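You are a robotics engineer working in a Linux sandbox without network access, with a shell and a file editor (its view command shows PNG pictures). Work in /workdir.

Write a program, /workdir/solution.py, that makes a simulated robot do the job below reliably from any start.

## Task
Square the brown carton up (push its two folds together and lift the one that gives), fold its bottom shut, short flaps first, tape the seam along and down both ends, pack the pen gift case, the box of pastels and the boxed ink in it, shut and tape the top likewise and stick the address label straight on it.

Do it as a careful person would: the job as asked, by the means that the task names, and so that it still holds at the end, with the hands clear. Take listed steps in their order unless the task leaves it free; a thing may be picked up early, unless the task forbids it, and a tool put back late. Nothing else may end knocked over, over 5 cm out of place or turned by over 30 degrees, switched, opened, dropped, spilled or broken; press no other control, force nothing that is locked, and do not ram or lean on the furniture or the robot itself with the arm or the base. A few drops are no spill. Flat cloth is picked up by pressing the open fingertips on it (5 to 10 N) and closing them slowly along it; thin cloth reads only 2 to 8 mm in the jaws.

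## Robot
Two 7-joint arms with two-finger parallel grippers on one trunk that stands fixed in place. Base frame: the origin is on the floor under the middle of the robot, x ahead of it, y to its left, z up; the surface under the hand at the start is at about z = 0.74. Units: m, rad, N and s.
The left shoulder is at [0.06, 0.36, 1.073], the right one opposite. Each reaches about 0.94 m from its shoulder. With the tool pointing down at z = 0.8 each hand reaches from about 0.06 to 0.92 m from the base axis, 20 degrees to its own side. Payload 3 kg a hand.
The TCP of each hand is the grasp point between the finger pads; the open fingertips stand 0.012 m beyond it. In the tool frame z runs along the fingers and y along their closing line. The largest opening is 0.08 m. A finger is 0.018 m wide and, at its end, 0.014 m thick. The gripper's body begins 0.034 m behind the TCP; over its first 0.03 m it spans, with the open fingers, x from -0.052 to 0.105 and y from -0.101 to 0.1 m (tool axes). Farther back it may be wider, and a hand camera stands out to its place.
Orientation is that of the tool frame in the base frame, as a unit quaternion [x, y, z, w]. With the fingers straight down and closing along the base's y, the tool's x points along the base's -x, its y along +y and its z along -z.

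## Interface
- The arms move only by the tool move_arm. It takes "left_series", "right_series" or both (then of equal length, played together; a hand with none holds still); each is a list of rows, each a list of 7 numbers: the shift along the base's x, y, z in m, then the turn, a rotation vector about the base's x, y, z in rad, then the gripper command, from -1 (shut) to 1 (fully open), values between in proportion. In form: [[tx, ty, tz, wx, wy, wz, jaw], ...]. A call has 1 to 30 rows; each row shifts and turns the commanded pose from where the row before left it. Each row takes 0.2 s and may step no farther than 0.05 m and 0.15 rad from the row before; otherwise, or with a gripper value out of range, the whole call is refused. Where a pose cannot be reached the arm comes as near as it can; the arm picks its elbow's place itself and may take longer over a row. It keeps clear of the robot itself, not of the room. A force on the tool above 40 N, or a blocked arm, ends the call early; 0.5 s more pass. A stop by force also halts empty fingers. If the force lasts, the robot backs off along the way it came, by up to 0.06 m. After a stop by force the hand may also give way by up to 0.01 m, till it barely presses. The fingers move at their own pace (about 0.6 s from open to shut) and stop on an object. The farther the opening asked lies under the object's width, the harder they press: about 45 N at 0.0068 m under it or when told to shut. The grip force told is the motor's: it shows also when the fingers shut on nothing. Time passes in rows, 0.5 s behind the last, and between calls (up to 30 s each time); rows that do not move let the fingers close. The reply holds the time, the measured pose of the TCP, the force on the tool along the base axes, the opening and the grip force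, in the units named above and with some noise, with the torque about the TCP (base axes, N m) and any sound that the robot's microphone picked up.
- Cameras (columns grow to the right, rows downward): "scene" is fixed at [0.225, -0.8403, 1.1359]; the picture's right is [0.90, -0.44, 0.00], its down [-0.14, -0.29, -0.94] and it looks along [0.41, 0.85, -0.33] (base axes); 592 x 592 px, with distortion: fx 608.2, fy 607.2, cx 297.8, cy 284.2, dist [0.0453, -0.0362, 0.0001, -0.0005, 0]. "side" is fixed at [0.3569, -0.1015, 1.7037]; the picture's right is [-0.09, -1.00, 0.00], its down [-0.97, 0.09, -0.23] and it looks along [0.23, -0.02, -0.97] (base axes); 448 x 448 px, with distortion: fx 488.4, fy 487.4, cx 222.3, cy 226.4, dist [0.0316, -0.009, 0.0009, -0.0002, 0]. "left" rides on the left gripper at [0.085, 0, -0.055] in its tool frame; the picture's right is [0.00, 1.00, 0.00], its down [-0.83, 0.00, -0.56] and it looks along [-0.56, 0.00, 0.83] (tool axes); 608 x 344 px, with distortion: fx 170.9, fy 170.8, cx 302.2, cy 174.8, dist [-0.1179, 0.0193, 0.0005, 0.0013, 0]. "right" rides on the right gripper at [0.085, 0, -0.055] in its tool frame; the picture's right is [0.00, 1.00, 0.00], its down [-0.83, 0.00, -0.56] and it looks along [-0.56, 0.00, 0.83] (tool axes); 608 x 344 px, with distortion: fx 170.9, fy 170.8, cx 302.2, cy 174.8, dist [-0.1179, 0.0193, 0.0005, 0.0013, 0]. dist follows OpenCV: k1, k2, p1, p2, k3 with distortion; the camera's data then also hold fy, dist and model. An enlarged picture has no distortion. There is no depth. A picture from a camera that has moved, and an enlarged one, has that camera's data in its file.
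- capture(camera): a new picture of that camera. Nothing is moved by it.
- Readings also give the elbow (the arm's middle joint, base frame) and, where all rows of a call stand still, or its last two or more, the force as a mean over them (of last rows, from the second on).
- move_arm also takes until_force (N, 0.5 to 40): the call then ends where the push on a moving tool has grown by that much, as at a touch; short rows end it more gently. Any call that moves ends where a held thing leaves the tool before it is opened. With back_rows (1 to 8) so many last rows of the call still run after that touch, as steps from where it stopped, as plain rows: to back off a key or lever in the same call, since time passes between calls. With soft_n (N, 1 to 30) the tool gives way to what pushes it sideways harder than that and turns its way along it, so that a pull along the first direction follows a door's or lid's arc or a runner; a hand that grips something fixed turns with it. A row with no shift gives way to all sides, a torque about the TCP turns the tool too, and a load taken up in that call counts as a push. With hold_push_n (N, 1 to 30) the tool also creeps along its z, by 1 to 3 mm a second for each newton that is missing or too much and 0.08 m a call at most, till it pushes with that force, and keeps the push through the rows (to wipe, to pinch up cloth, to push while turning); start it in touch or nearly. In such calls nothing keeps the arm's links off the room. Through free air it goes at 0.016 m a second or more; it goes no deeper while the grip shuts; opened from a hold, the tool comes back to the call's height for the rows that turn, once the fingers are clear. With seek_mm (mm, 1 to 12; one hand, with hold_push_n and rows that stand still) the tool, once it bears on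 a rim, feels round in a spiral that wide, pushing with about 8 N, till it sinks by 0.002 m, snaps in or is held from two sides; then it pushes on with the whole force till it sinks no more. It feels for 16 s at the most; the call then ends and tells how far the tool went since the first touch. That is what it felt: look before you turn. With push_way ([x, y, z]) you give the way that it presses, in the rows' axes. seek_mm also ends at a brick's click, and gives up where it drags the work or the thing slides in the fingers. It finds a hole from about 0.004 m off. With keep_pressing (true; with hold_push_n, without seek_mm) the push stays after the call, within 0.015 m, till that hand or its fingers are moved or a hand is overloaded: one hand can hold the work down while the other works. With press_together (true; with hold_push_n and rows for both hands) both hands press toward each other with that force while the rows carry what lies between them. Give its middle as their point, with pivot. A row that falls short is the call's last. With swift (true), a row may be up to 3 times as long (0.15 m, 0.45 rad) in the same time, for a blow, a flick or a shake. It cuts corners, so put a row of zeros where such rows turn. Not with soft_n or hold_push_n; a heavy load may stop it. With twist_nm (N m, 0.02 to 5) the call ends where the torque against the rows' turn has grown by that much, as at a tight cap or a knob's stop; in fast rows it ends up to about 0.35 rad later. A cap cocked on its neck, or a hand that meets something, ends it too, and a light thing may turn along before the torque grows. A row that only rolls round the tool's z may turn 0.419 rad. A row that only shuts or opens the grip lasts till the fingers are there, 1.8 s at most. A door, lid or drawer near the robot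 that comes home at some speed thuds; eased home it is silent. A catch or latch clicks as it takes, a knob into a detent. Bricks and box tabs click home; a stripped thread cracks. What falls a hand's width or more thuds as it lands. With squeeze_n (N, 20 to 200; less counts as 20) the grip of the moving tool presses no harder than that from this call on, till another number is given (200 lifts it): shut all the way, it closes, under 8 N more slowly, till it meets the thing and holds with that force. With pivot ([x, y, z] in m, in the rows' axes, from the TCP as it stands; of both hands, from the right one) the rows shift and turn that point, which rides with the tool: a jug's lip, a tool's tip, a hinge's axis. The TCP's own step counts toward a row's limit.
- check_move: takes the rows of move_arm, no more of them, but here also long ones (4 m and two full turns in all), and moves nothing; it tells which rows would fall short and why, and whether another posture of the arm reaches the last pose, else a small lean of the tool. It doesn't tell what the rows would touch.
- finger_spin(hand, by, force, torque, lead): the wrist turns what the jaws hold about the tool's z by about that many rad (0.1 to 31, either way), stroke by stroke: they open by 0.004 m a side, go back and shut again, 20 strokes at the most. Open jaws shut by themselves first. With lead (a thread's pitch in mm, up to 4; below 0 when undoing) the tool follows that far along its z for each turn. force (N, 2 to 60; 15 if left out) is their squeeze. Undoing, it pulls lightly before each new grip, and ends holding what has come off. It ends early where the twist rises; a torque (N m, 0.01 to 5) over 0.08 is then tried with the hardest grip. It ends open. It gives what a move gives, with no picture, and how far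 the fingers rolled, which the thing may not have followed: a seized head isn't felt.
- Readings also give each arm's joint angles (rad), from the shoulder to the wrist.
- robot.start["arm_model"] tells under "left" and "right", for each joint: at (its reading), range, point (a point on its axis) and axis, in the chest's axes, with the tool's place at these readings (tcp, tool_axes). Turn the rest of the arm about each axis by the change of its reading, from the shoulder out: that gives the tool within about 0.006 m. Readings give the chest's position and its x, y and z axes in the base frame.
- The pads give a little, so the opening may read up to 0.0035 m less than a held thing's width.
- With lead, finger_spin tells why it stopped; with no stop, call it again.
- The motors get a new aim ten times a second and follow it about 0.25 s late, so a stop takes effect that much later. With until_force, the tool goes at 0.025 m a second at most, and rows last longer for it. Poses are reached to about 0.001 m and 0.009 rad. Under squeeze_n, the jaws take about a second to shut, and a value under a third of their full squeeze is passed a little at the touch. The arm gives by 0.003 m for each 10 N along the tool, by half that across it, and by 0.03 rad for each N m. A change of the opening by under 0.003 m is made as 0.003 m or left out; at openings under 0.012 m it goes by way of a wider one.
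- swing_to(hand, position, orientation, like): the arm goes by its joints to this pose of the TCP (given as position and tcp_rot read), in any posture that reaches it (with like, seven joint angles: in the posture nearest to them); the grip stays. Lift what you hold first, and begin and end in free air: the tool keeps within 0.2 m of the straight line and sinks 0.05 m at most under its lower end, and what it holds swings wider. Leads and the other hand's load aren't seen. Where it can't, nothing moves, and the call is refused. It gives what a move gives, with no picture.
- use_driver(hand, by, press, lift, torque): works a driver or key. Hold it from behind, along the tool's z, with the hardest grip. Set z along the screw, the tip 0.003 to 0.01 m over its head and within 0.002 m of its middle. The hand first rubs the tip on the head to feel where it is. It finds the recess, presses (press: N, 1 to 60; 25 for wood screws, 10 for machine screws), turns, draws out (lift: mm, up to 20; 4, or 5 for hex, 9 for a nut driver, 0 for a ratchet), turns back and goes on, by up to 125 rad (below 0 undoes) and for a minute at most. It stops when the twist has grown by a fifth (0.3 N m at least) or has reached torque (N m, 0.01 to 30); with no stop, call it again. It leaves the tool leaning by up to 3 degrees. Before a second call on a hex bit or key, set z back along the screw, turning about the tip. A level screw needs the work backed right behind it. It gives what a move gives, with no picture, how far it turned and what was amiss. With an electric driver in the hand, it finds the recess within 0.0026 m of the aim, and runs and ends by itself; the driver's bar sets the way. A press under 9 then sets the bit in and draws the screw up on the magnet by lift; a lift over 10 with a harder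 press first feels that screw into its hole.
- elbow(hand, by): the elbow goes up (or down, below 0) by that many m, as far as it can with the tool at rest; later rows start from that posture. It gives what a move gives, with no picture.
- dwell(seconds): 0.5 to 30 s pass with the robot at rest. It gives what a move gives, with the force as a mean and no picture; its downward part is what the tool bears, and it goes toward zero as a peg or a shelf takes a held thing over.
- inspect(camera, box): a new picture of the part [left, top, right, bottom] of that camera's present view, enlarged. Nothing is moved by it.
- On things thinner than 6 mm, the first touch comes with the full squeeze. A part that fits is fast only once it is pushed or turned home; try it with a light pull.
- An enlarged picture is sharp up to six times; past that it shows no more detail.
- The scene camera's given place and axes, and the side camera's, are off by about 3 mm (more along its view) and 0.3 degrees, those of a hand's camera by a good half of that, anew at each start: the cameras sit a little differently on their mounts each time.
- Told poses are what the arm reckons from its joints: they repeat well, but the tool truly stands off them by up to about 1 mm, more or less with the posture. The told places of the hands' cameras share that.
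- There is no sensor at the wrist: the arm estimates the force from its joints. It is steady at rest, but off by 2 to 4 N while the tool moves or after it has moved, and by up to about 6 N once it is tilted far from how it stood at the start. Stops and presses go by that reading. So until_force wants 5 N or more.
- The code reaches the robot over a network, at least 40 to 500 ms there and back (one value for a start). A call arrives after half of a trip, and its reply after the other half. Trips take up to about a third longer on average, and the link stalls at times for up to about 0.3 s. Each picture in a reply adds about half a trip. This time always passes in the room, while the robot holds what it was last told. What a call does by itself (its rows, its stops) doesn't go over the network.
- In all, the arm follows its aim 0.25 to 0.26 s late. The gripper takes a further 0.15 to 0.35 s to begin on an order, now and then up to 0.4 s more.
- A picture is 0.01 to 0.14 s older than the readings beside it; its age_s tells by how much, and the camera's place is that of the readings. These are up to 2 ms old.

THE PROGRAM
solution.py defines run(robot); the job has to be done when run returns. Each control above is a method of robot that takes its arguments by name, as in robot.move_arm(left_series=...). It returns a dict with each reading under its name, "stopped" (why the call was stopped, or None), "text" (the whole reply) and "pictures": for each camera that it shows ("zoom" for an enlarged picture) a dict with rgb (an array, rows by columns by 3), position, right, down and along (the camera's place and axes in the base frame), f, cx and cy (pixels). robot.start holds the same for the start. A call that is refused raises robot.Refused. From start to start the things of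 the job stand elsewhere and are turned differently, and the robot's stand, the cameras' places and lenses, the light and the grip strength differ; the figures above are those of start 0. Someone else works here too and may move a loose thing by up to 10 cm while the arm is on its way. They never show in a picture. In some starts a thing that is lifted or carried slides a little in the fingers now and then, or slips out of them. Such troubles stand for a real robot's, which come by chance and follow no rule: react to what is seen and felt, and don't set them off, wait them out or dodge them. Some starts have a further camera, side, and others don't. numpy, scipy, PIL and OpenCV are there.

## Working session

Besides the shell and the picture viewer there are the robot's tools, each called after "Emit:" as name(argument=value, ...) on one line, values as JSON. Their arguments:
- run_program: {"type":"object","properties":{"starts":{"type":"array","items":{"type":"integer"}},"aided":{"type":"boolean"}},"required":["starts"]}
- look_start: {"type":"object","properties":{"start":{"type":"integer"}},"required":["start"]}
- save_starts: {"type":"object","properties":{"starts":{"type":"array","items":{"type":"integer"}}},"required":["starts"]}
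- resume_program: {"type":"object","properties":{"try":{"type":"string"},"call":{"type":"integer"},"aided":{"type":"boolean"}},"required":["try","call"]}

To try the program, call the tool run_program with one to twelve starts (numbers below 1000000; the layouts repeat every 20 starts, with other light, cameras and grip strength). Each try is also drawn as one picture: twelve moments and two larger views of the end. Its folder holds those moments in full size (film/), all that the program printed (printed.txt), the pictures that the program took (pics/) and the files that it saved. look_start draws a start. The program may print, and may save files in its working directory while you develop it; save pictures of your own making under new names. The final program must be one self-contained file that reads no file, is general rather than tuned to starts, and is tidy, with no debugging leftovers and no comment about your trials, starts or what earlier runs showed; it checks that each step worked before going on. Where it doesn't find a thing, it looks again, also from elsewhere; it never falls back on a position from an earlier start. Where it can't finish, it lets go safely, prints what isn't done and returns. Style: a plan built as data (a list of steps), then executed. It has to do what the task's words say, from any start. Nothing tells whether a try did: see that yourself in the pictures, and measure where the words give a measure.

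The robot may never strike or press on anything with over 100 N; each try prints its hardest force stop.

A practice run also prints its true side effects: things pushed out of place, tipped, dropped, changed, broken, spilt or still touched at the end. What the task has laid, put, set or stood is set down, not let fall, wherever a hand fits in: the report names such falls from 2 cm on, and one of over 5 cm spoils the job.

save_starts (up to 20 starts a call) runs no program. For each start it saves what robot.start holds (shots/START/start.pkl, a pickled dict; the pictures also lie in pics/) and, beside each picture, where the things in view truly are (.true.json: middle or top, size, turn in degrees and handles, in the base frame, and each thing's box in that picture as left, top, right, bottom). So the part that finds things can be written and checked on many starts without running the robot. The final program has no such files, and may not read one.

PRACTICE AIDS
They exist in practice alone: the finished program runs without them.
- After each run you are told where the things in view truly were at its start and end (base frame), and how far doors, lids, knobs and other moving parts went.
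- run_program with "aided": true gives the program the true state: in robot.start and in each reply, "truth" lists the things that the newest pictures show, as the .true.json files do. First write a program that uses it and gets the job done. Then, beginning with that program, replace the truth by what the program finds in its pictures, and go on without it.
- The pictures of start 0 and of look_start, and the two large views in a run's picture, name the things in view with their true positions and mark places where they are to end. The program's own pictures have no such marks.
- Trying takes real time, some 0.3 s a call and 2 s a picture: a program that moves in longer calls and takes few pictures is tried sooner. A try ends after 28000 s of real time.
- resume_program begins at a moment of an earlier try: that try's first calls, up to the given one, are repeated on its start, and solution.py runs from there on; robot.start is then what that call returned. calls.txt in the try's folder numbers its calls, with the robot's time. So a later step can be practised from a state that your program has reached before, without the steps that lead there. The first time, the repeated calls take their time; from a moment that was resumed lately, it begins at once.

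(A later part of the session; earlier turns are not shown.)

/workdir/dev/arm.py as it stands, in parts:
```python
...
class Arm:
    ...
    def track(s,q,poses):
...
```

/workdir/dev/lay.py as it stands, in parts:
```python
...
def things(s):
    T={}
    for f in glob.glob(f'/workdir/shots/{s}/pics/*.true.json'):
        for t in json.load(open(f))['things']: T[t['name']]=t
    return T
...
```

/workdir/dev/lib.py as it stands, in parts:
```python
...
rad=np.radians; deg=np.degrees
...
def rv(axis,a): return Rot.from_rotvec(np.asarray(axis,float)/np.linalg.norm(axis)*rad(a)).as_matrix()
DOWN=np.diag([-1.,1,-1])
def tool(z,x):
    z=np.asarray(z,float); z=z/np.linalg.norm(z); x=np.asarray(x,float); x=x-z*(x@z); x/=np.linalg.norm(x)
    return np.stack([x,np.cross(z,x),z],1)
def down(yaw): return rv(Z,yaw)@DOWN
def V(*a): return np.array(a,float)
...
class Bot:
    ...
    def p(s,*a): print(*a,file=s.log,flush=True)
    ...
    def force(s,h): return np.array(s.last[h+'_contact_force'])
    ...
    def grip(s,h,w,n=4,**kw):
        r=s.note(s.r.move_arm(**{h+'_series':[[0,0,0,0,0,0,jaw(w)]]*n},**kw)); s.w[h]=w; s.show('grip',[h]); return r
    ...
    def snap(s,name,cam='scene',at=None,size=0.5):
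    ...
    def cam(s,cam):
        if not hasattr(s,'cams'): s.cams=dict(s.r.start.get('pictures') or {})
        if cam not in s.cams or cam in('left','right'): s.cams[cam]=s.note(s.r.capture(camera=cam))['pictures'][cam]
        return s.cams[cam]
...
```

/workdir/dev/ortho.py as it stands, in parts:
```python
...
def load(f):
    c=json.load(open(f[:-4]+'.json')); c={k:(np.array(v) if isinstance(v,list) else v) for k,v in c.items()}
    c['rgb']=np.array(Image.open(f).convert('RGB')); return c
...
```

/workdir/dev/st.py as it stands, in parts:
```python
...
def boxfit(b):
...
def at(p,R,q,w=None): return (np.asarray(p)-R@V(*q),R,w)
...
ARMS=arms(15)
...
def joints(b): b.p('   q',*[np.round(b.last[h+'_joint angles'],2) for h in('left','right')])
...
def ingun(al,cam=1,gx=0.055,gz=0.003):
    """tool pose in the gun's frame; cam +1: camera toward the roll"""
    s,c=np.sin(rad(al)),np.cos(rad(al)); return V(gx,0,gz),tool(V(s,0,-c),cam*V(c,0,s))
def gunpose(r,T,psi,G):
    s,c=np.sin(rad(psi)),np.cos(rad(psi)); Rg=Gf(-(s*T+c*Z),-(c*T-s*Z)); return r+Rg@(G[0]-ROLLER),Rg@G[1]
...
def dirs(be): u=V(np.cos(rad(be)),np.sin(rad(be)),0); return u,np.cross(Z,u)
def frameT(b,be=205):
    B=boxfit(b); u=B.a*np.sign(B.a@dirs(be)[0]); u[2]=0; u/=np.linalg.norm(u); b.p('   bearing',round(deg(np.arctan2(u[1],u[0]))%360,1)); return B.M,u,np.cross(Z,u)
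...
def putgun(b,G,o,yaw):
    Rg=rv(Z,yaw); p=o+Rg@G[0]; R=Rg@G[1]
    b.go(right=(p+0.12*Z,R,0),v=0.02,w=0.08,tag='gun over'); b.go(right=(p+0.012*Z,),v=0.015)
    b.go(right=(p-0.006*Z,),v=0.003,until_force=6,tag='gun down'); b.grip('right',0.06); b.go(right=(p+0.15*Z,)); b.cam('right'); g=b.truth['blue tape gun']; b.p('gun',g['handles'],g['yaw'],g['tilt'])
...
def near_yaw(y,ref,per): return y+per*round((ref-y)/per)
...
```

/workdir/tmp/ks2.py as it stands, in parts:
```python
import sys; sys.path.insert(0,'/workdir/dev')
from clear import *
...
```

View /workdir/tmp/v.png

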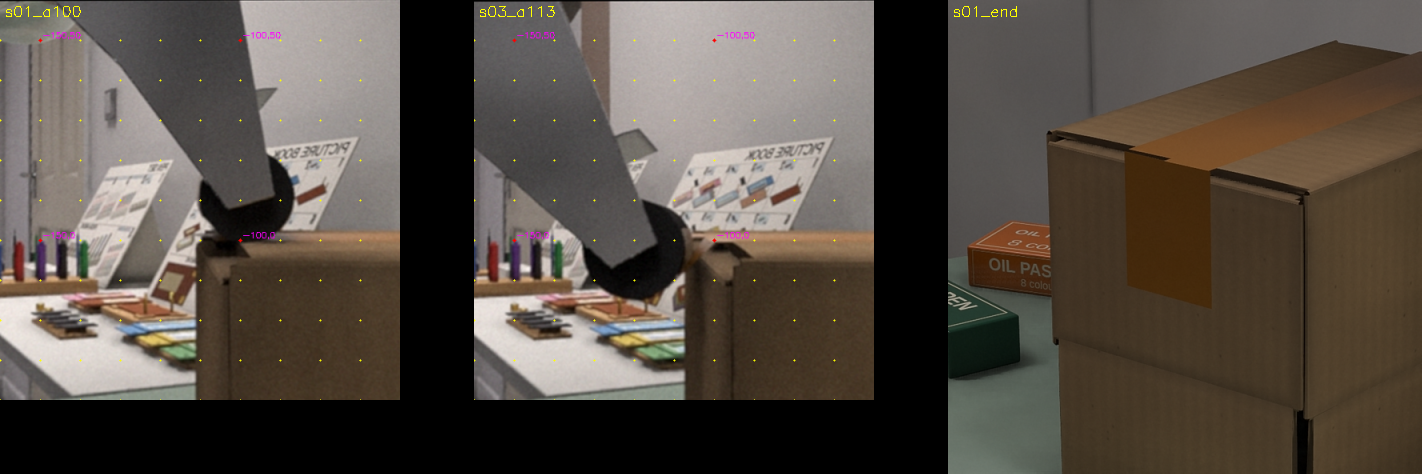

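```bash
cd /workdir; cat > solution.py <<'E'
import sys; sys.path.insert(0,'/workdir/dev')
from st import *
@guard
def run(b):
    M=V(0.5097,-0.211,0.79); u,v=dirs(199.5); T=u; top=M[2]+0.0496; G=ingun(0,-1,0.06,0); C=V(M[0],M[1],top)
    P=lambda a,z,psi,s=0:gunpose(C+a/1000*T+z/1000*Z+s*v,T,psi,G)
    H=lambda up:at(M-0.065*u+(0.0496+up)*Z,rv(v,-10)@tool(-Z,u),(0,0,0.012),0.06)
    hold=dict(left=H(-0.011)); b.show=lambda *a,**k:None; line=[]
    b.go(left=H(0.01),right=(None,)); b.go(**hold,right=(None,),v=0.004)
    def go(*pts,v=0.004,w=0.06,log=True):
        r=b.go(right=[P(*p) for p in pts],v=v,w=w,**hold); F=b.force('right')-V(1,2,-7.5); h=str(r.get('heard') or '')
        s='R'*h.count('rip')+'S'*h.count('snap')
        line.append(f"{pts[-1][0]:.0f},{pts[-1][1]:.0f}:{F@T:.0f}/{F[2]:.0f}"+s if log else s); return F@T,F[2]
    def cut():
        go((121,-42,55),(123,-43,42),v=0.012,w=0.12,log=0); go((140,-44,42),(145,50,50),v=0.012,log=0); go((145,16,68),(90,16,68),v=0.015,w=0.1,log=0)
    def loose(psi=72):
        go((107,2,psi)); go((112,16,psi),(126,5,psi),(126,-10,psi),log=0); go((115,-10,psi)); go((115,-24,68)); go((115,-40,68))
    def feed(psi=72):
        a,z=109,1.5; go((a,z,psi))
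        while a<128:
            a+=2; z=max(z-1.7,-10); ft,fz=go((a,z,psi),v=0.002)
            if fz<3.5 and ft<4 and a>112: break
        z=min(z-2,-9); go((a,z,psi),log=0); a-=4; ft,fz=go((a,z-2,psi),v=0.002)
        for z in(-16,-28,-40):
            a+=np.clip((ft-6)*0.5,-2,2); ft,fz=go((a,z,68))
    go((102,5,68)); go((102,16,68),(145,16,68)); cut(); line.clear()
    for f in(loose,feed):
        for a0 in(72,77,81,86,90):
            try: go((a0,16,68),log=0); go((a0,3,68)); f(); cut()
            finally: b.p(f.__name__,*[x for x in line if x]); line.clear()
    b.cam('left'); boxfit(b)
E
```

```text
(no output)
```

Emit:
resume_program(try="085_start15", call=386, aided=true)

```text
start 15: the program ran to its end; ended at 821 s after 8 calls; force stops 1, the hardest at 52 N; side effects: parcel back top is still touched; parcel front top is still touched; parcel gun is still touched; picture: runs/090_start15/film.png
truly, at the start (base frame, m): brown carton middle [0.477, -0.254, 0.742], turned -92.0 degrees; pen gift case middle [0.391, 0.054, 0.753], turned -81.0 degrees; brown carton inside top [0.435, -0.253, 0.813], turned -92.0 degrees; box of pastels middle [0.493, 0.088, 0.752], turned -50.0 degrees; boxed ink middle [0.499, -0.033, 0.766], turned 167.0 degrees; address label middle [0.676, 0.021, 0.815], turned -76.0 degrees; brown carton back top flap middle [0.555, -0.398, 0.751], turned to 0.0 degrees (shut 90.0, open 0.0); brown carton right top flap middle [0.55, -0.432, 0.744], turned to -0.0 degrees (shut 90.0, open 0.0); brown carton back wall middle [0.471, -0.394, 0.751], turned to 178.0 degrees (shut 90.0, open 0.0); brown carton right wall middle [0.47, -0.429, 0.744], turned to 2.0 degrees (shut 90.0, open 0.0); blue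 tape gun middle [0.609, -0.6, 0.769], turned 2.0 degrees; label feeder middle [0.702, 0.027, 0.777], turned -76.0 degrees; brown carton back bottom flap middle [0.388, -0.391, 0.751], turned to 0.0 degrees (shut 90.0, open 0.0); brown carton right bottom flap middle [0.39, -0.426, 0.744], turned to -0.0 degrees (shut 90.0, open 0.0); brown carton front top flap middle [0.561, -0.258, 0.742], turned to 0.0 degrees (shut 90.0, open 0.0); carton leaflet middle [0.791, -0.285, 0.873], turned -90.0 degrees
truly, at the end (base frame, m): brown carton middle [0.485, -0.144, 0.79], turned 19.0 degrees; address label middle [0.676, 0.021, 0.815], turned -76.0 degrees; brown carton right top flap middle [0.578, -0.189, 0.834], turned to 90.0 degrees (shut 90.0, open 0.0); blue tape gun middle [0.325, -0.282, 0.988], turned 15.0 degrees; brown carton back top flap middle [0.525, -0.244, 0.838], turned to 90.3 degrees (shut 90.0, open 0.0); brown carton front top flap middle [0.497, -0.178, 0.838], turned to 90.3 degrees (shut 90.0, open 0.0); brown carton back wall middle [0.537, -0.278, 0.79], turned to 92.1 degrees (shut 90.0, open 0.0); brown carton back bottom flap middle [0.525, -0.244, 0.742], turned to 90.0 degrees (shut 90.0, open 0.0); brown carton front bottom flap middle [0.497, -0.178, 0.742], turned to 90.0 degrees (shut 90.0, open 0.0); brown carton left top flap middle [0.443, -0.234, 0.834], turned to 90.0 degrees (shut 90.0, open 0.0); brown carton left wall middle [0.41, -0.247, 0.79], turned to 87.9 degrees (shut 90.0, open 0.0); label feeder middle [0.702, 0.027, 0.777], turned -76.0 degrees; carton leaflet middle [0.843, -0.261, 0.873], turned -84.0 degrees
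truly, parts that move: brown carton back top flap turns from 90 (shut) to 0 (open) degrees: 0 at the start, 0 to 90.3 on the way, 90.3 at the end; brown carton right top flap turns from 90 (shut) to 0 (open) degrees: -0 at the start, -0 to 90 on the way, 90 at the end; brown carton back wall turns from 90 (shut) to 0 (open) degrees: 178 at the start, 92.1 to 178 on the way, 92.1 at the end; brown carton right wall turns from 90 (shut) to 0 (open) degrees: 2 at the start, 2 to 2 on the way, 2 at the end; brown carton back bottom flap turns from 90 (shut) to 0 (open) degrees: 0 at the start, 0 to 90 on the way, 90 at the end; brown carton right bottom flap turns from 90 (shut) to 0 (open) degrees: -0 at the start, -0 to -0 on the way, -0 at the end; brown carton front top flap turns from 90 (shut) to 0 (open) degrees: 0 at the start, 0 to 90.3 on the way, 90.3 at the end; brown carton left top flap turns from 90 (shut) to 0 (open) degrees: 90 at the start, 90 to 90 on the way, 90 at the end
```

```bash
cd /workdir; dev/see
```

```text
/workdir/runs/090_start15
ABORT 
```

```bash
cd /workdir; python3 - <<'E'
s=open('solution.py').read()
s=s.replace("go((140,-44,42),(145,50,50),v=0.012,log=0); go((145,16,68),(90,16,68),v=0.015,w=0.1,log=0)","go((135,-44,42),(132,40,32),v=0.012,log=0); go((100,16,50),(90,16,68),v=0.015,w=0.1,log=0)")
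s=s.replace("go((102,5,68)); go((102,16,68),(145,16,68)); cut()","go((102,16,55),(126,16,55),(126,-42,55)); cut()").replace("psi=72","psi=68")
open('solution.py','w').write(s)
E
```

```text
(no output)
```

Emit:
resume_program(try="085_start15", call=386, aided=true)

```text
start 15: the program ran to its end; ended at 1078 s after 147 calls; force stops 0; side effects: parcel back top is still touched; parcel front top is still touched; parcel gun is still touched; picture: runs/091_start15/film.png
truly, at the start (base frame, m): brown carton middle [0.477, -0.254, 0.742], turned -92.0 degrees; pen gift case middle [0.391, 0.054, 0.753], turned -81.0 degrees; brown carton inside top [0.435, -0.253, 0.813], turned -92.0 degrees; box of pastels middle [0.493, 0.088, 0.752], turned -50.0 degrees; boxed ink middle [0.499, -0.033, 0.766], turned 167.0 degrees; address label middle [0.676, 0.021, 0.815], turned -76.0 degrees; brown carton back top flap middle [0.555, -0.398, 0.751], turned to 0.0 degrees (shut 90.0, open 0.0); brown carton right top flap middle [0.55, -0.432, 0.744], turned to -0.0 degrees (shut 90.0, open 0.0); brown carton back wall middle [0.471, -0.394, 0.751], turned to 178.0 degrees (shut 90.0, open 0.0); brown carton right wall middle [0.47, -0.429, 0.744], turned to 2.0 degrees (shut 90.0, open 0.0); blue tape gun middle [0.609, -0.6, 0.769], turned 2.0 degrees; label feeder middle [0.702, 0.027, 0.777], turned -76.0 degrees; brown carton back bottom flap middle [0.388, -0.391, 0.751], turned to 0.0 degrees (shut 90.0, open 0.0); brown carton right bottom flap middle [0.39, -0.426, 0.744], turned to -0.0 degrees (shut 90.0, open 0.0); brown carton front top flap middle [0.561, -0.258, 0.742], turned to 0.0 degrees (shut 90.0, open 0.0); carton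 leaflet middle [0.791, -0.285, 0.873], turned -90.0 degrees
truly, at the end (base frame, m): brown carton middle [0.487, -0.144, 0.79], turned 19.0 degrees; address label middle [0.676, 0.021, 0.815], turned -76.0 degrees; brown carton right top flap middle [0.581, -0.189, 0.834], turned to 90.2 degrees (shut 90.0, open 0.0); blue tape gun middle [0.326, -0.27, 0.962], turned 20.0 degrees; brown carton back top flap middle [0.528, -0.244, 0.838], turned to 90.3 degrees (shut 90.0, open 0.0); brown carton front top flap middle [0.499, -0.178, 0.838], turned to 90.3 degrees (shut 90.0, open 0.0); brown carton back wall middle [0.539, -0.278, 0.79], turned to 92.2 degrees (shut 90.0, open 0.0); brown carton back bottom flap middle [0.528, -0.244, 0.742], turned to 90.0 degrees (shut 90.0, open 0.0); brown carton left top flap middle [0.446, -0.233, 0.834], turned to 90.0 degrees (shut 90.0, open 0.0); brown carton left wall middle [0.413, -0.246, 0.79], turned to 87.8 degrees (shut 90.0, open 0.0); label feeder middle [0.702, 0.027, 0.777], turned -76.0 degrees; carton leaflet middle [0.843, -0.261, 0.873], turned -84.0 degrees
truly, parts that move: brown carton back top flap turns from 90 (shut) to 0 (open) degrees: 0 at the start, 0 to 90.3 on the way, 90.3 at the end; brown carton right top flap turns from 90 (shut) to 0 (open) degrees: -0 at the start, -0 to 90.2 on the way, 90.2 at the end; brown carton back wall turns from 90 (shut) to 0 (open) degrees: 178 at the start, 92.1 to 178 on the way, 92.2 at the end; brown carton right wall turns from 90 (shut) to 0 (open) degrees: 2 at the start, 2 to 2 on the way, 2 at the end; brown carton back bottom flap turns from 90 (shut) to 0 (open) degrees: 0 at the start, 0 to 90 on the way, 90 at the end; brown carton right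 bottom flap turns from 90 (shut) to 0 (open) degrees: -0 at the start, -0 to -0 on the way, -0 at the end; brown carton front top flap turns from 90 (shut) to 0 (open) degrees: 0 at the start, 0 to 90.4 on the way, 90.3 at the end; brown carton left top flap turns from 90 (shut) to 0 (open) degrees: 90 at the start, 90 to 90 on the way, 90 at the end
```

```bash
cd /workdir; dev/see
```

```text
/workdir/runs/091_start15
loose 72,3:-0/10R 107,2:-2/8R 115,-10:8/2R 115,-24:9/1R 115,-40:8/1R
loose 77,3:0/8RS 107,2:-2/8R 115,-10:10/2R 115,-24:9/2R 115,-40:9/-0R
loose 81,3:-1/6RS 107,2:-1/6R 115,-10:10/2R 115,-24:9/3R 115,-40:8/3R
loose 86,3:-1/4RS 107,2:-2/5R 115,-10:10/2R 115,-24:10/2R 115,-40:10/2R
loose 90,3:0/4 107,2:0/4RS 115,-10:11/1R 115,-24:8/1R 115,-40:10/3R
feed 72,3:-2/4S 109,2:-2/7R 111,-0:-1/8 113,-2:2/9 115,-4:7/8 117,-5:6/10 119,-7:4/0R 115,-11:9/0 116,-16:8/1 117,-28:6/1R 117,-40:6/2R RS
feed 77,3:-1/5R 109,2:-2/8R 111,-0:-0/10 113,-2:2/10 115,-4:4/11 117,-5:7/10 119,-7:6/11 121,-9:2/1R 117,-13:6/3 117,-16:5/3 117,-28:9/1R 118,-40:7/2R S
feed 81,3:0/4 109,2:-1/5R 111,-0:-0/8 113,-2:0/9 115,-4:1/11 117,-5:5/12 119,-7:7/11 121,-9:8/11 123,-10:1/2R 119,-14:8/2 120,-16:7/1 120,-28:7/2R 121,-40:5/1 RS
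feed 86,3:0/5R 109,2:-1/7R 111,-0:-0/8 113,-2:-1/9 115,-4:0/10 117,-5:3/11 119,-7:4/12 121,-9:9/12 123,-10:6/11 125,-10:0/-0 121,-14:7/1R 122,-16:7/1 122,-28:6/2R 122,-40:5/1 RS
feed 90,3:1/4R 109,2:-2/5R 111,-0:-1/8 113,-2:-2/9 115,-4:-2/10 117,-5:0/11 119,-7:2/12 121,-9:5/12 123,-10:7/10 125,-10:-1/1 121,-14:7/2R 122,-16:5/2 121,-28:7/2R 122,-40:6/2 RS
   box M[ 0.513 -0.211  0.79 ] a[ 0.94  0.33 -0.  ] b[ 0.33 -0.94  0.  ] th87.8 1e-06
```

```bash
cd /workdir; tail -3 runs/089_start15/calls.txt; python3 -c "
import sys; sys.path.insert(0,'dev')
import lay
t=lay.things(15); print(t['address label']); print(t['label feeder'])"
cat > solution.py <<'E'
import sys; sys.path.insert(0,'/workdir/dev')
from st import *
@guard
def run(b):
    G=ingun(0,-1,0.06,0)
    putgun(b,G,V(0.516,-0.621,0.769),2)
    b.go(left=(V(0.5,0.05,1.02),tool(-Z,-X),0.08),right=(V(0.55,-0.35,1.05),DOWN,0.08)); b.cam('left'); t=b.truth['address label']; b.p(t)
    L=V(*t['centre']); d=dirs(near_yaw(t['yaw']+90,0,180))[0]; n=np.cross(Z,d)
    b.snap('label','left',at=L,size=0.2)
    th=40; R=tool(d*np.cos(rad(th))-Z*np.sin(rad(th)),n); p=L-0.034*d+0.004*Z
    q=np.array(b.last['left_joint angles'])
    for sg in(1,-1):
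        Rk=tool(R[:,2],sg*n); b.p(sg,ARMS['left'].track(q,[(p-0.05*d+0.1*Z,Rk),(p,Rk)])[-1])
    b.go(left=[(p-0.06*d+0.12*Z,R,0.04),(p-0.05*d,)],tag='before'); joints(b)
    b.go(left=(p,),v=0.008,tag='on'); b.snap('on',at=L,size=0.3); b.snap('on','left',at=L,size=0.2)
    b.grip('left',0,n=7); b.snap('shut',at=L,size=0.3); b.p(b.truth['address label'])
    b.go(left=(p+0.02*Z+0.003*d,),v=0.004,tag='peel'); b.snap('peel',at=L,size=0.3); b.p(b.truth['address label'])
    b.go(left=(p+0.06*Z+0.01*d,),v=0.004,tag='peel'); b.snap('peel',at=L,size=0.3); b.p(b.truth['address label'])
    b.go(left=(p+0.12*Z,),v=0.008,tag='peel'); b.snap('off',at=L+0.08*Z,size=0.3); b.snap('off','left'); b.p(b.truth['address label'])
E
```

```text
465 968.4 s capture
466 972.3 s move_arm
467 972.6 s inspect
{'name': 'address label', 'centre': [0.676, 0.021, 0.815], 'size': [0.076, 0.114, 0.0], 'yaw': -76.0, 'tilt': 0, 'foot_top_z': [0.814, 0.816], 'box': [254, 185, 301, 225]}
{'name': 'label feeder', 'centre': [0.702, 0.027, 0.777], 'size': [0.12, 0.118, 0.075], 'yaw': -76.0, 'tilt': 0, 'foot_top_z': [0.74, 0.815], 'box': [252, 176, 311, 233]}
```

```bash
cd /workdir; sed -i 's/p=L-0.034\*d+0.004\*Z/p=L-0.047*d+0.002*Z/' solution.py
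```

```text
(no output)
```

Emit:
resume_program(try="089_start15", call=466, aided=true)

```text
start 15: the program ran to its end; ended at 1015 s after 25 calls; force stops 0; side effects: parcel label is still touched; picture: runs/092_start15/film.png
truly, at the start (base frame, m): brown carton middle [0.477, -0.254, 0.742], turned -92.0 degrees; pen gift case middle [0.391, 0.054, 0.753], turned -81.0 degrees; brown carton inside top [0.435, -0.253, 0.813], turned -92.0 degrees; box of pastels middle [0.493, 0.088, 0.752], turned -50.0 degrees; boxed ink middle [0.499, -0.033, 0.766], turned 167.0 degrees; address label middle [0.676, 0.021, 0.815], turned -76.0 degrees; brown carton back top flap middle [0.555, -0.398, 0.751], turned to 0.0 degrees (shut 90.0, open 0.0); brown carton right top flap middle [0.55, -0.432, 0.744], turned to -0.0 degrees (shut 90.0, open 0.0); brown carton back wall middle [0.471, -0.394, 0.751], turned to 178.0 degrees (shut 90.0, open 0.0); brown carton right wall middle [0.47, -0.429, 0.744], turned to 2.0 degrees (shut 90.0, open 0.0); blue tape gun middle [0.609, -0.6, 0.769], turned 2.0 degrees; label feeder middle [0.702, 0.027, 0.777], turned -76.0 degrees; brown carton back bottom flap middle [0.388, -0.391, 0.751], turned to 0.0 degrees (shut 90.0, open 0.0); brown carton right bottom flap middle [0.39, -0.426, 0.744], turned to -0.0 degrees (shut 90.0, open 0.0); brown carton front top flap middle [0.561, -0.258, 0.742], turned to 0.0 degrees (shut 90.0, open 0.0); carton leaflet middle [0.791, -0.285, 0.873], turned -90.0 degrees
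truly, at the end (base frame, m): brown carton middle [0.483, -0.139, 0.79], turned 20.0 degrees; address label middle [0.661, 0.018, 0.899], turned -76.0 degrees; label feeder middle [0.701, 0.027, 0.777], turned -76.0 degrees; brown carton right top flap middle [0.577, -0.183, 0.834], turned to 90.1 degrees (shut 90.0, open 0.0); brown carton right wall middle [0.61, -0.169, 0.79], turned to 87.8 degrees (shut 90.0, open 0.0); brown carton back top flap middle [0.525, -0.239, 0.838], turned to 90.3 degrees (shut 90.0, open 0.0); brown carton front top flap middle [0.495, -0.173, 0.838], turned to 90.3 degrees (shut 90.0, open 0.0); brown carton left top flap middle [0.442, -0.229, 0.834], turned to 90.0 degrees (shut 90.0, open 0.0); brown carton back wall middle [0.537, -0.272, 0.79], turned to 92.2 degrees (shut 90.0, open 0.0); brown carton front bottom flap middle [0.495, -0.173, 0.742], turned to 90.0 degrees (shut 90.0, open 0.0); brown carton left wall middle [0.409, -0.242, 0.79], turned to 87.8 degrees (shut 90.0, open 0.0); brown carton back bottom flap middle [0.525, -0.239, 0.742], turned to 90.0 degrees (shut 90.0, open 0.0); carton leaflet middle [0.843, -0.261, 0.873], turned -84.0 degrees; blue tape gun middle [0.607, -0.601, 0.769], turned 2.0 degrees
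truly, parts that move: brown carton back top flap turns from 90 (shut) to 0 (open) degrees: 0 at the start, 0 to 90.3 on the way, 90.3 at the end; brown carton right top flap turns from 90 (shut) to 0 (open) degrees: -0 at the start, -0 to 90.1 on the way, 90.1 at the end; brown carton back wall turns from 90 (shut) to 0 (open) degrees: 178 at the start, 92.1 to 178 on the way, 92.2 at the end; brown carton right wall turns from 90 (shut) to 0 (open) degrees: 2 at the start, 2 to 87.8 on the way, 87.8 at the end; brown carton back bottom flap turns from 90 (shut) to 0 (open) degrees: 0 at the start, 0 to 90 on the way, 90 at the end; brown carton right bottom flap turns from 90 (shut) to 0 (open) degrees: -0 at the start, -0 to -0 on the way, -0 at the end; brown carton front top flap turns from 90 (shut) to 0 (open) degrees: 0 at the start, 0 to 90.4 on the way, 90.3 at the end; brown carton left top flap turns from 90 (shut) to 0 (open) degrees: 90 at the start, 90 to 90 on the way, 90 at the end
```

```bash
cd /workdir; dev/see 4 0.6
```

```text
/workdir/runs/092_start15
[978] gun over |R 576,-618,888 e0,1,-1 0d F0,0,-5 o22.1/42
[980]  |R 576,-619,780 e0,0,-1 0d F0,0,-4 o22.1/41
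[983] gun down |R 576,-619,769 e0,0,0 0d F-1,0,-2 o22.1/41 STOP row 6 (right hand): F changed by as much as was 
[985] grip |R 576,-619,769 e0,0,0 0d F0,0,-1
[987]  |R 576,-620,919 e0,-1,0 0d F0,1,-2
gun [[0.515, -0.621, 0.769]] 2.0 0
[990]  |L 500,49,1020 e0,-1,0 0d F0,2,-2 |R 550,-351,1049 e0,-1,-1 0d F1,0,-2
{'name': 'address label', 'centre': [0.676, 0.021, 0.815], 'size': [0.076, 0.114, 0.0], 'yaw': -76.0, 'tilt': 0, 'foot_top_z': [0.814, 0.816]}
1 (array([ 0.7168,  0.6694, -0.1033,  1.8858, -1.623 ,  0.581 ,  0.7695]), np.float64(5.150375375519149e-06), np.float64(1.044530363610565))
-1 (array([ 1.7629,  1.4593, -1.0985,  1.9074,  1.2405,  0.236 ,  2.0149]), np.float64(0.00023030898062449331), np.float64(0.06207141121271942))
[997] before |L 582,-2,817 e0,0,0 0d F-2,2,0
   q [ 0.74  0.61 -0.04  1.99 -1.64  0.65  0.84] [-0.78 -0.2   0.77  2.29  0.17  1.   -0.11]
[999] on |L 631,10,817 e1,0,0 0d F-2,2,0
[1004] grip |L 634,10,833 e4,0,16 2d F-2,9,29 o0.9/42
{'name': 'address label', 'centre': [0.68, 0.022, 0.826], 'size': [0.076, 0.114, 0.0], 'yaw': -75.0, 'tilt': 0, 'foot_top_z': [0.815, 0.837]}
[1006] peel |L 633,10,836 e0,0,0 0d F-2,2,0 o0.4/42
{'name': 'address label', 'centre': [0.678, 0.022, 0.828], 'size': [0.076, 0.114, 0.0], 'yaw': -75.0, 'tilt': 3, 'foot_top_z': [0.815, 0.842]}
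[1010] peel |L 640,12,876 e0,0,-1 0d F-2,1,-1 o0.4/42
{'name': 'address label', 'centre': [0.679, 0.023, 0.848], 'size': [0.076, 0.114, 0.0], 'yaw': -76.0, 'tilt': 36, 'foot_top_z': [0.815, 0.882]}
[1014] peel |L 631,10,936 e0,0,0 0d F-1,1,0 o0.4/42
{'name': 'address label', 'centre': [0.661, 0.018, 0.899], 'size': [0.076, 0.114, 0.0], 'yaw': -76.0, 'tilt': 51, 'foot_top_z': [0.856, 0.941]}
```

View /workdir/tmp/v.png

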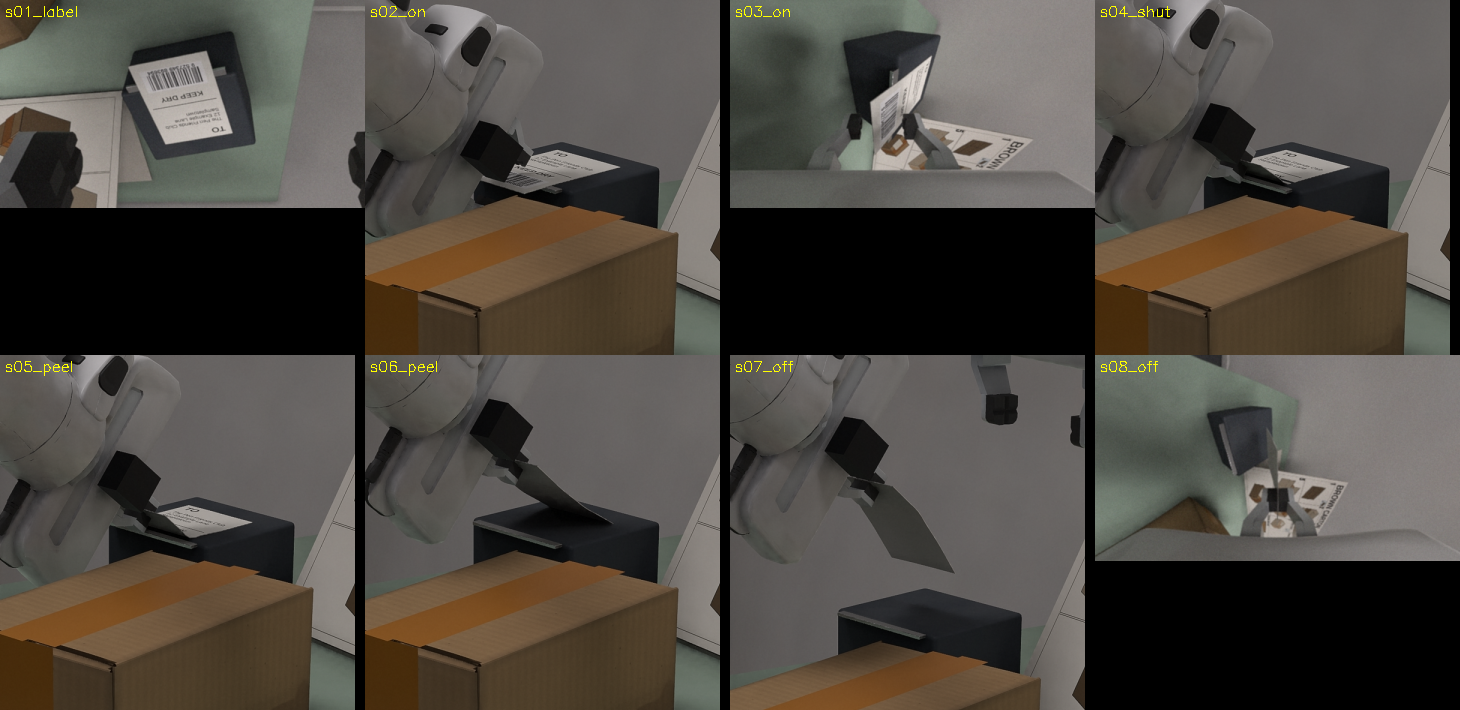

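```bash
cd /workdir; tail -3 runs/092_start15/calls.txt; cat > solution.py <<'E'
import sys; sys.path.insert(0,'/workdir/dev')
from st import *
@guard
def run(b):
    b.cam('right'); M,u,v=frameT(b); C=V(M[0],M[1],0.8396); d=-u; n=np.cross(Z,d)
    def lab(tag): b.snap(tag,at=C+0.03*Z,size=0.3); t=b.truth['address label']; b.p('  label',((V(*t['centre'])-C)@np.stack([u,v,Z],1)).round(3),t['yaw'],t['tilt'],t['foot_top_z'],'address label' in b.fresh)
    Lp=lambda a,z,th=42,w=None:(C+a*u+z*Z,tool(d*np.cos(rad(th))-Z*np.sin(rad(th)),n),w)
    Rp=lambda a,z,l=30,w=0.04:at(C+a*u+z*Z,rv(v,-l)@tool(-Z,-u),(0,0,0.012),w)
    b.go(right=(V(0.55,-0.42,1.05),down(100)))
    b.go(left=[(b.cmd['left'][0]+0.03*Z,),Lp(0.03,0.12)],v=0.015,tag='over'); lab('over'); joints(b)
    b.go(left=Lp(0.028,0.082),v=0.005); lab('tip')
    b.go(left=[Lp(0.04,0.066),Lp(0.052,0.048)],v=0.004); lab('half')
    b.go(left=[Lp(0.06,0.03),Lp(0.062,0.024)],v=0.004,tag='low'); lab('low')
    Rp=lambda a,z,l=30,w=0.03:at(C+a*u+z*Z,rv(v,-l)@tool(-Z,u),(0,0,0.012),w)
    p,R,w=Rp(-0.04,0.08); b.go(right=[(p+0.15*v+0.05*Z,R,w),(p,)],tag='right over'); joints(b)
    b.go(right=Rp(-0.025,0.012),v=0.012); b.go(right=Rp(-0.025,-0.004),v=0.003,tag='press'); lab('press')
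    b.grip('left',0.008); b.go(left=Lp(0.085,0.03),right=Rp(-0.025,-0.004),v=0.004,tag='away'); lab('away')
    b.go(left=Lp(0.14,0.12),right=Rp(-0.025,-0.004),v=0.015); lab('gone')
    b.go(right=Rp(-0.025,0.1),v=0.015); lab('end')
E
```

```text
489 1013.6 s move_arm
490 1013.9 s inspect
491 1014.7 s capture
```

```bash
cd /workdir; python3 - <<'E'
s=open('solution.py').read()
i=s.index("    Rp=lambda a,z,l=30,w=0.03")
s=s[:i]+"""    b.grip('left',0.008); lab('open'); b.go(left=Lp(0.08,0.026),v=0.003,tag='away'); lab('away')
    b.go(left=Lp(0.11,0.04),v=0.006); lab('more')
    b.go(left=Lp(0.14,0.12),v=0.015); lab('gone')
"""
s=s.replace("    b.go(right=(V(0.55,-0.42,1.05),down(100)))\n","    b.go(right=(V(0.5,-0.42,1.05),))\n")
open('solution.py','w').write(s)
E
```

```text
(no output)
```

Emit:
resume_program(try="092_start15", call=489, aided=true)

```text
start 15: the program ran to its end; ended at 1043 s after 19 calls; force stops 0; side effects: none; picture: runs/093_start15/film.png
truly, at the start (base frame, m): brown carton middle [0.477, -0.254, 0.742], turned -92.0 degrees; pen gift case middle [0.391, 0.054, 0.753], turned -81.0 degrees; brown carton inside top [0.435, -0.253, 0.813], turned -92.0 degrees; box of pastels middle [0.493, 0.088, 0.752], turned -50.0 degrees; boxed ink middle [0.499, -0.033, 0.766], turned 167.0 degrees; address label middle [0.676, 0.021, 0.815], turned -76.0 degrees; brown carton back top flap middle [0.555, -0.398, 0.751], turned to 0.0 degrees (shut 90.0, open 0.0); brown carton right top flap middle [0.55, -0.432, 0.744], turned to -0.0 degrees (shut 90.0, open 0.0); brown carton back wall middle [0.471, -0.394, 0.751], turned to 178.0 degrees (shut 90.0, open 0.0); brown carton right wall middle [0.47, -0.429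, 0.744], turned to 2.0 degrees (shut 90.0, open 0.0); blue tape gun middle [0.609, -0.6, 0.769], turned 2.0 degrees; label feeder middle [0.702, 0.027, 0.777], turned -76.0 degrees; brown carton back bottom flap middle [0.388, -0.391, 0.751], turned to 0.0 degrees (shut 90.0, open 0.0); brown carton right bottom flap middle [0.39, -0.426, 0.744], turned to -0.0 degrees (shut 90.0, open 0.0); brown carton front top flap middle [0.561, -0.258, 0.742], turned to 0.0 degrees (shut 90.0, open 0.0); carton leaflet middle [0.791, -0.285, 0.873], turned -90.0 degrees
truly, at the end (base frame, m): brown carton middle [0.48, -0.14, 0.79], turned 20.0 degrees; address label middle [0.492, -0.213, 0.841], turned -70.0 degrees; brown carton left top flap middle [0.44, -0.23, 0.834], turned to 90.0 degrees (shut 90.0, open 0.0); brown carton left wall middle [0.407, -0.243, 0.79], turned to 87.8 degrees (shut 90.0, open 0.0); brown carton front top flap middle [0.492, -0.173, 0.838], turned to 90.3 degrees (shut 90.0, open 0.0); brown carton back top flap middle [0.522, -0.239, 0.838], turned to 90.3 degrees (shut 90.0, open 0.0); brown carton back wall middle [0.534, -0.273, 0.79], turned to 92.2 degrees (shut 90.0, open 0.0); brown carton front bottom flap middle [0.492, -0.173, 0.742], turned to 90.0 degrees (shut 90.0, open 0.0); brown carton back bottom flap middle [0.522, -0.239, 0.742], turned to 90.0 degrees (shut 90.0, open 0.0); blue tape gun middle [0.608, -0.601, 0.769], turned 2.0 degrees; label feeder middle [0.702, 0.027, 0.777], turned -76.0 degrees; carton leaflet middle [0.843, -0.261, 0.873], turned -84.0 degrees
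truly, parts that move: brown carton back top flap turns from 90 (shut) to 0 (open) degrees: 0 at the start, 0 to 90.3 on the way, 90.3 at the end; brown carton right top flap turns from 90 (shut) to 0 (open) degrees: -0 at the start, -0 to 90.1 on the way, 90 at the end; brown carton back wall turns from 90 (shut) to 0 (open) degrees: 178 at the start, 92.2 to 178 on the way, 92.2 at the end; brown carton right wall turns from 90 (shut) to 0 (open) degrees: 2 at the start, 2 to 2 on the way, 2 at the end; brown carton back bottom flap turns from 90 (shut) to 0 (open) degrees: 0 at the start, 0 to 90 on the way, 90 at the end; brown carton right bottom flap turns from 90 (shut) to 0 (open) degrees: -0 at the start, -0 to -0 on the way, -0 at the end; brown carton front top flap turns from 90 (shut) to 0 (open) degrees: 0 at the start, 0 to 90.3 on the way, 90.3 at the end; brown carton left top flap turns from 90 (shut) to 0 (open) degrees: 90 at the start, 90 to 90 on the way, 90 at the end
```

```bash
cd /workdir; dev/see 4 0.6
```

```text
/workdir/runs/093_start15
   box M[ 0.51  -0.206  0.79 ] a[0.94 0.34 0.  ] b[ 0.34 -0.94  0.  ] th87.7 1e-06
   bearing 199.9
[1016]  |R 500,-420,1050 e0,0,0 0d F2,1,-2
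[1021] over |L 482,-216,958 e1,0,-1 1d F-2,2,-1 o0.4/42
  label [-0.002  0.001  0.079] -70.0 53 [0.875, 0.963] True
   q [ 0.96  0.62  0.19  1.58 -1.08  1.14  0.46] [-0.78 -0.35  0.61  2.44  0.24  1.01 -0.32]
[1025]  |L 483,-216,920 e0,-1,-1 1d F1,2,0 o0.4/42
  label [-0.005  0.001  0.042] -70.0 51 [0.84, 0.925] True
[1028]  |L 461,-223,886 e0,0,-1 1d F-3,2,0 o0.4/42
  label [ 0.007 -0.     0.025] -70.0 26 [0.839, 0.891] True
[1031] low |L 452,-227,862 e1,0,-1 1d F0,2,-1 o0.4/42
  label [0.014 0.001 0.013] -70.0 1 [0.839, 0.867] True
[1034] grip |L 452,-227,862 e0,0,-1 0d F-2,2,-1
  label [0.016 0.    0.012] -70.0 1 [0.839, 0.864] True
[1037] away |L 435,-233,865 e0,0,-1 0d F-2,2,0
  label [0.018 0.    0.007] -70.0 6 [0.839, 0.855] True
[1040]  |L 407,-243,878 e1,0,-1 0d F-1,0,-2
  label [0.019 0.001 0.001] -70.0 2 [0.839, 0.842] True
[1042]  |L 402,-246,893 e23,8,-66 0d F-3,1,-3
  label [0.019 0.001 0.001] -70.0 2 [0.839, 0.842] True
```

View /workdir/tmp/v.png

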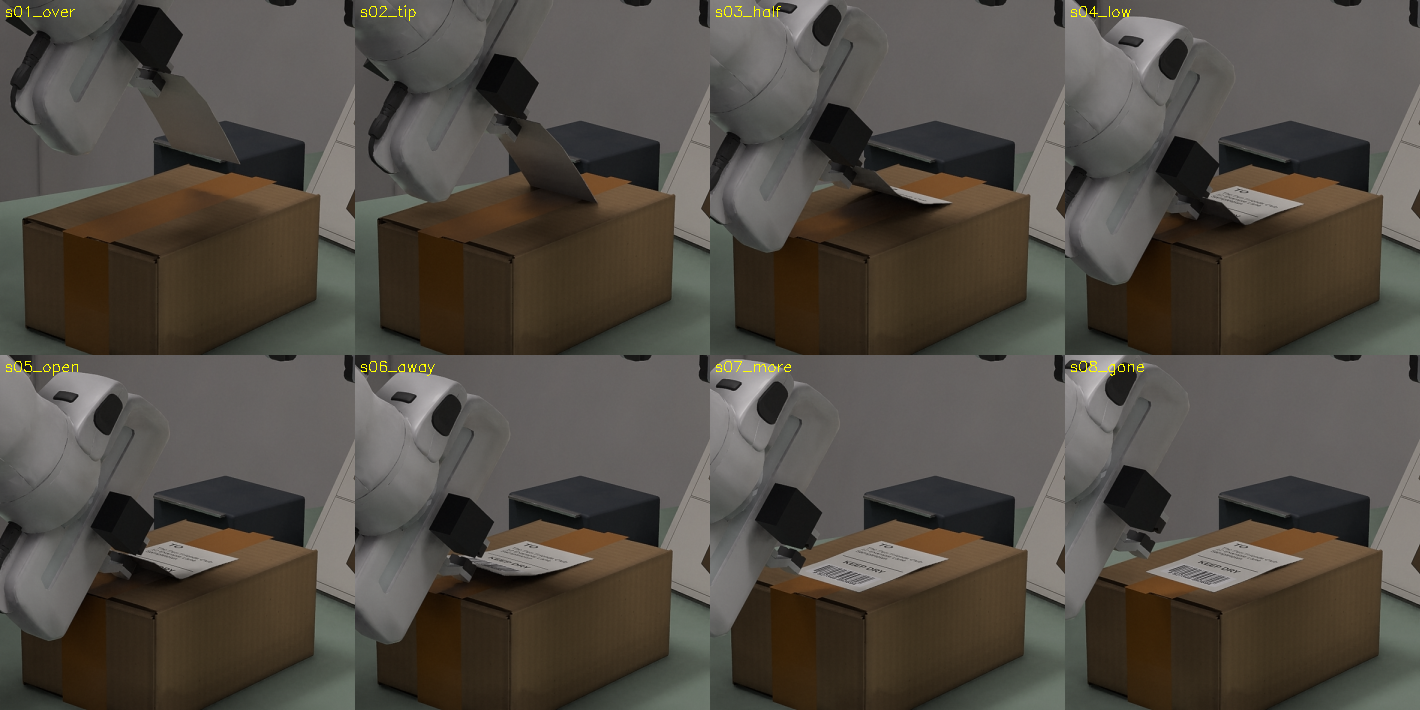

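```bash
cd /workdir; cat dev/lay.py | head -50; cat dev/ortho.py; cat dev/tile.py; ls tmp | head -50; ls shots/0 shots/0/pics
```

```text
import json,glob,numpy as np,cv2,sys
sys.path.insert(0,'/workdir/dev')
from ortho import load,project
def things(s):
    T={}
    for f in glob.glob(f'/workdir/shots/{s}/pics/*.true.json'):
        for t in json.load(open(f))['things']: T[t['name']]=t
    return T
if __name__=='__main__':
    tiles=[]
    res=0.004
    xs=np.arange(1.1,0.15,-res); ys=np.arange(0.55,-0.95,-res)
    Xg,Yg=np.meshgrid(xs,ys,indexing='ij'); P=np.stack([Xg,Yg,0*Xg+0.74],-1)
    for s in range(20):
        im=np.zeros(P.shape,'u1'); best=np.zeros(P.shape[:2])-9
        for n in('left','right'):
            c=load(f'/workdir/shots/{s}/pics/000_{n}.png'); uv,z=project(c,P); d=P-c['position']; r=np.hypot(d@c['right'],d@c['down'])/z
            ok=(z>0)&(r<2.3)&(uv[...,0]>0)&(uv[...,0]<607)&(uv[...,1]>0)&(uv[...,1]<343); sc=np.where(ok,-np.linalg.norm(d,axis=-1),-9)
            w=cv2.remap(c['rgb'],uv[...,0].astype('f4'),uv[...,1].astype('f4'),cv2.INTER_LINEAR); m=sc>best; im[m]=w[m]; best[m]=sc[m]
        im=np.ascontiguousarray(im)
        px=lambda p:(int((0.55-p[1])/res),int((1.1-p[0])/res))
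        for x in(0.3,0.5,0.7,0.9):
            for y in(-0.8,-0.6,-0.4,-0.2,0,0.2,0.4): cv2.circle(im,px((x,y)),2 if (x,y)!=(0.5,0) else 4,(255,255,0),-1)
        cv2.putText(im,str(s),(3,15),0,0.6,(255,255,255),2)
        tiles.append(im)
    out=np.vstack([np.hstack(tiles[i:i+4]) for i in range(0,20,4)]); cv2.imwrite('/workdir/tmp/v.png',out[...,::-1]); print(out.shape)
import json, numpy as np, cv2
from PIL import Image
def load(f):
    c=json.load(open(f[:-4]+'.json')); c={k:(np.array(v) if isinstance(v,list) else v) for k,v in c.items()}
    c['rgb']=np.array(Image.open(f).convert('RGB')); return c
def project(c,P):
    d=np.asarray(P,float)-c['position']; z=d@c['along']; x=d@c['right']/z; y=d@c['down']/z
    if 'dist' in c:
        k1,k2,p1,p2,k3=c['dist']; r=x*x+y*y; g=1+k1*r+k2*r*r+k3*r**3
        x,y=x*g+2*p1*x*y+p2*(r+2*x*x), y*g+p1*(r+2*y*y)+2*p2*x*y
    return np.stack([c['cx']+c['f']*x, c['cy']+c.get('fy',c['f'])*y],-1), z
def ortho(c,o,ex,ey,xr,yr,res,grid=0.01):
    xs=np.arange(xr[0],xr[1],res); ys=np.arange(yr[1],yr[0],-res)
    X,Y=np.meshgrid(xs,ys); P=np.array(o)+X[...,None]*np.array(ex)+Y[...,None]*np.array(ey)
    uv,z=project(c,P); uv[z<=0]=-10
    im=cv2.remap(c['rgb'],uv[...,0].astype('f4'),uv[...,1].astype('f4'),cv2.INTER_CUBIC)
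    if grid:
        for gx in np.arange(np.ceil(xr[0]/grid),xr[1]/grid):
            for gy in np.arange(np.ceil(yr[0]/grid),yr[1]/grid):
                u=int(round((gx*grid-xr[0])/res)); v=int(round((yr[1]-gy*grid)/res))
                big=gx%5==0 and gy%5==0
                cv2.circle(im,(u,v),2 if big else 1,(255,0,0) if big else (255,255,0),-1)
                if big: cv2.putText(im,f'{gx*grid*1000:.0f},{gy*grid*1000:.0f}',(u+3,v-3),0,0.35,(255,0,255),1)
    return im
import sys, numpy as np, cv2
from PIL import Image
def tile(files,out,cols=2,sc=1.0,label=True):
    ims=[]
    for f in files:
        im=np.array(Image.open(f).convert('RGB'))
        if sc!=1: im=cv2.resize(im,None,fx=sc,fy=sc,interpolation=cv2.INTER_AREA if sc<1 else cv2.INTER_CUBIC)
        if label: cv2.putText(im,f.split('/')[-1][:-4],(4,16),0,0.5,(255,255,0),1)
        ims.append(im)
    h=max(i.shape[0] for i in ims); w=max(i.shape[1] for i in ims)
    rows=(len(ims)+cols-1)//cols
    M=np.zeros((rows*h,cols*w,3),np.uint8)
    for k,im in enumerate(ims):
        M[k//cols*h:k//cols*h+im.shape[0],k%cols*w:k%cols*w+im.shape[1]]=im
    Image.fromarray(M).save(out)
if __name__=='__main__':
    tile(sys.argv[4:],sys.argv[1],int(sys.argv[2]),float(sys.argv[3]))
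ik1.py
ik2.py
k2.py
ks.py
ks2.py
m_right.png
m_scene.png
m_side.png
mont.py
ortho.py
tile.py
v.png
w.png
shots/0:
pics
start.pkl

shots/0/pics:
000_left.json
000_left.png
000_left.true.json
000_right.json
000_right.png
000_right.true.json
000_scene.json
000_scene.png
000_scene.true.json
000_side.json
000_side.png
000_side.true.json
```

```bash
cd /workdir; python3 dev/lay.py; python3 - <<'E'
import sys,pickle; sys.path.insert(0,'dev')
from lay import things
import numpy as np
for s in range(20):
    T=things(s); d=pickle.load(open(f'shots/{s}/start.pkl','rb'))
    f=lambda n:(lambda t:f"{t['centre'][0]*100:.0f},{t['centre'][1]*100:.0f},{t['yaw']:.0f}")(T[n]) if n in T else '-'
    print(s,'|'.join(f(n) for n in('brown carton','pen gift case','box of pastels','boxed ink','label feeder','blue tape gun','carton leaflet')),'L',np.round(d['left_position'],2),'R',np.round(d['right_position'],2))
E
```

```text
(1190, 1500, 3)
0 56,-18,-53|47,8,-85|59,12,54|62,0,-173|73,3,-85|-|- L [0.65 0.13 1.08] R [ 0.44 -0.27  1.03]
1 51,-25,-97|37,6,68|49,-7,26|61,-11,92|58,5,-82|54,-62,4|- L [0.58 0.1  1.03] R [ 0.45 -0.35  1.04]
2 50,-16,-10|45,21,-87|55,18,-108|60,3,36|-|59,-40,-3|- L [0.52 0.13 1.08] R [ 0.53 -0.23  1.03]
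3 56,-18,-110|38,5,-110|54,15,157|48,3,99|63,2,-84|-|- L [0.55 0.21 1.08] R [ 0.49 -0.28  0.99]
4 -|40,2,-98|51,8,-27|51,-2,-173|-|60,-58,0|74,-29,-88 L [0.41 0.06 1.07] R [ 0.52 -0.38  1.03]
5 46,-7,-88|32,18,-91|42,19,80|48,9,-159|61,18,-56|50,-41,18|78,-18,-88 L [0.54 0.32 1.02] R [ 0.61 -0.19  0.98]
6 61,-21,-105|48,10,59|60,2,-100|46,-3,-167|72,8,-94|70,-55,-3|- L [0.66 0.13 0.99] R [ 0.56 -0.38  1.03]
7 44,-12,-90|35,12,-93|45,17,-32|46,5,-64|59,15,-90|-|78,-19,-90 L [0.6  0.25 1.  ] R [ 0.51 -0.18  1.01]
8 46,-24,-46|36,-2,-94|49,4,95|46,-6,24|64,6,-87|-|- L [0.68 0.12 1.04] R [ 0.38 -0.35  1.05]
9 54,-17,-90|45,8,-93|56,17,-178|54,1,-84|-|-|- L [0.49 0.19 1.05] R [ 0.51 -0.27  1.  ]
10 47,-14,-96|32,8,-116|50,19,-91|50,5,-5|60,11,-91|-|79,-17,-85 L [0.59 0.21 1.01] R [ 0.52 -0.23  1.07]
11 57,-26,-91|44,6,-104|56,7,-92|54,-6,165|67,-0,-104|-|- L [0.48 0.08 1.03] R [ 0.47 -0.41  1.06]
12 48,-9,-88|37,21,-95|48,24,-71|56,12,-131|67,21,-87|-|- L [0.51 0.27 0.99] R [ 0.53 -0.14  1.  ]
13 52,-31,-65|42,-4,-80|57,-4,88|66,-13,-26|70,2,-101|-|- L [ 0.58 -0.03  1.01] R [ 0.4  -0.33  1.03]
14 60,-12,-120|48,10,-102|61,7,-55|76,-6,-30|76,10,-85|65,-51,18|- L [0.62 0.25 1.07] R [ 0.62 -0.27  1.06]
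15 48,-25,-92|39,5,-81|49,9,-50|50,-3,167|70,3,-76|61,-60,2|79,-28,-90 L [0.48 0.08 1.04] R [ 0.54 -0.44  1.07]
16 59,-17,-90|50,8,-93|60,12,-86|63,3,76|74,10,-90|-|- L [0.55 0.21 1.04] R [ 0.5  -0.24  1.05]
17 51,-22,-117|32,0,113|43,7,14|43,-5,-176|62,6,-82|47,-59,12|82,-32,-91 L [0.65 0.18 1.08] R [ 0.51 -0.41  1.05]
18 47,-25,-70|42,-3,113|53,7,-79|63,-17,-23|64,1,-94|59,-62,15|- L [0.65 0.02 1.05] R [ 0.5  -0.47  1.02]
19 58,-25,-124|42,5,96|52,2,66|65,-6,116|68,8,-89|56,-57,23|- L [0.66 0.18 1.08] R [ 0.56 -0.39  1.05]
```

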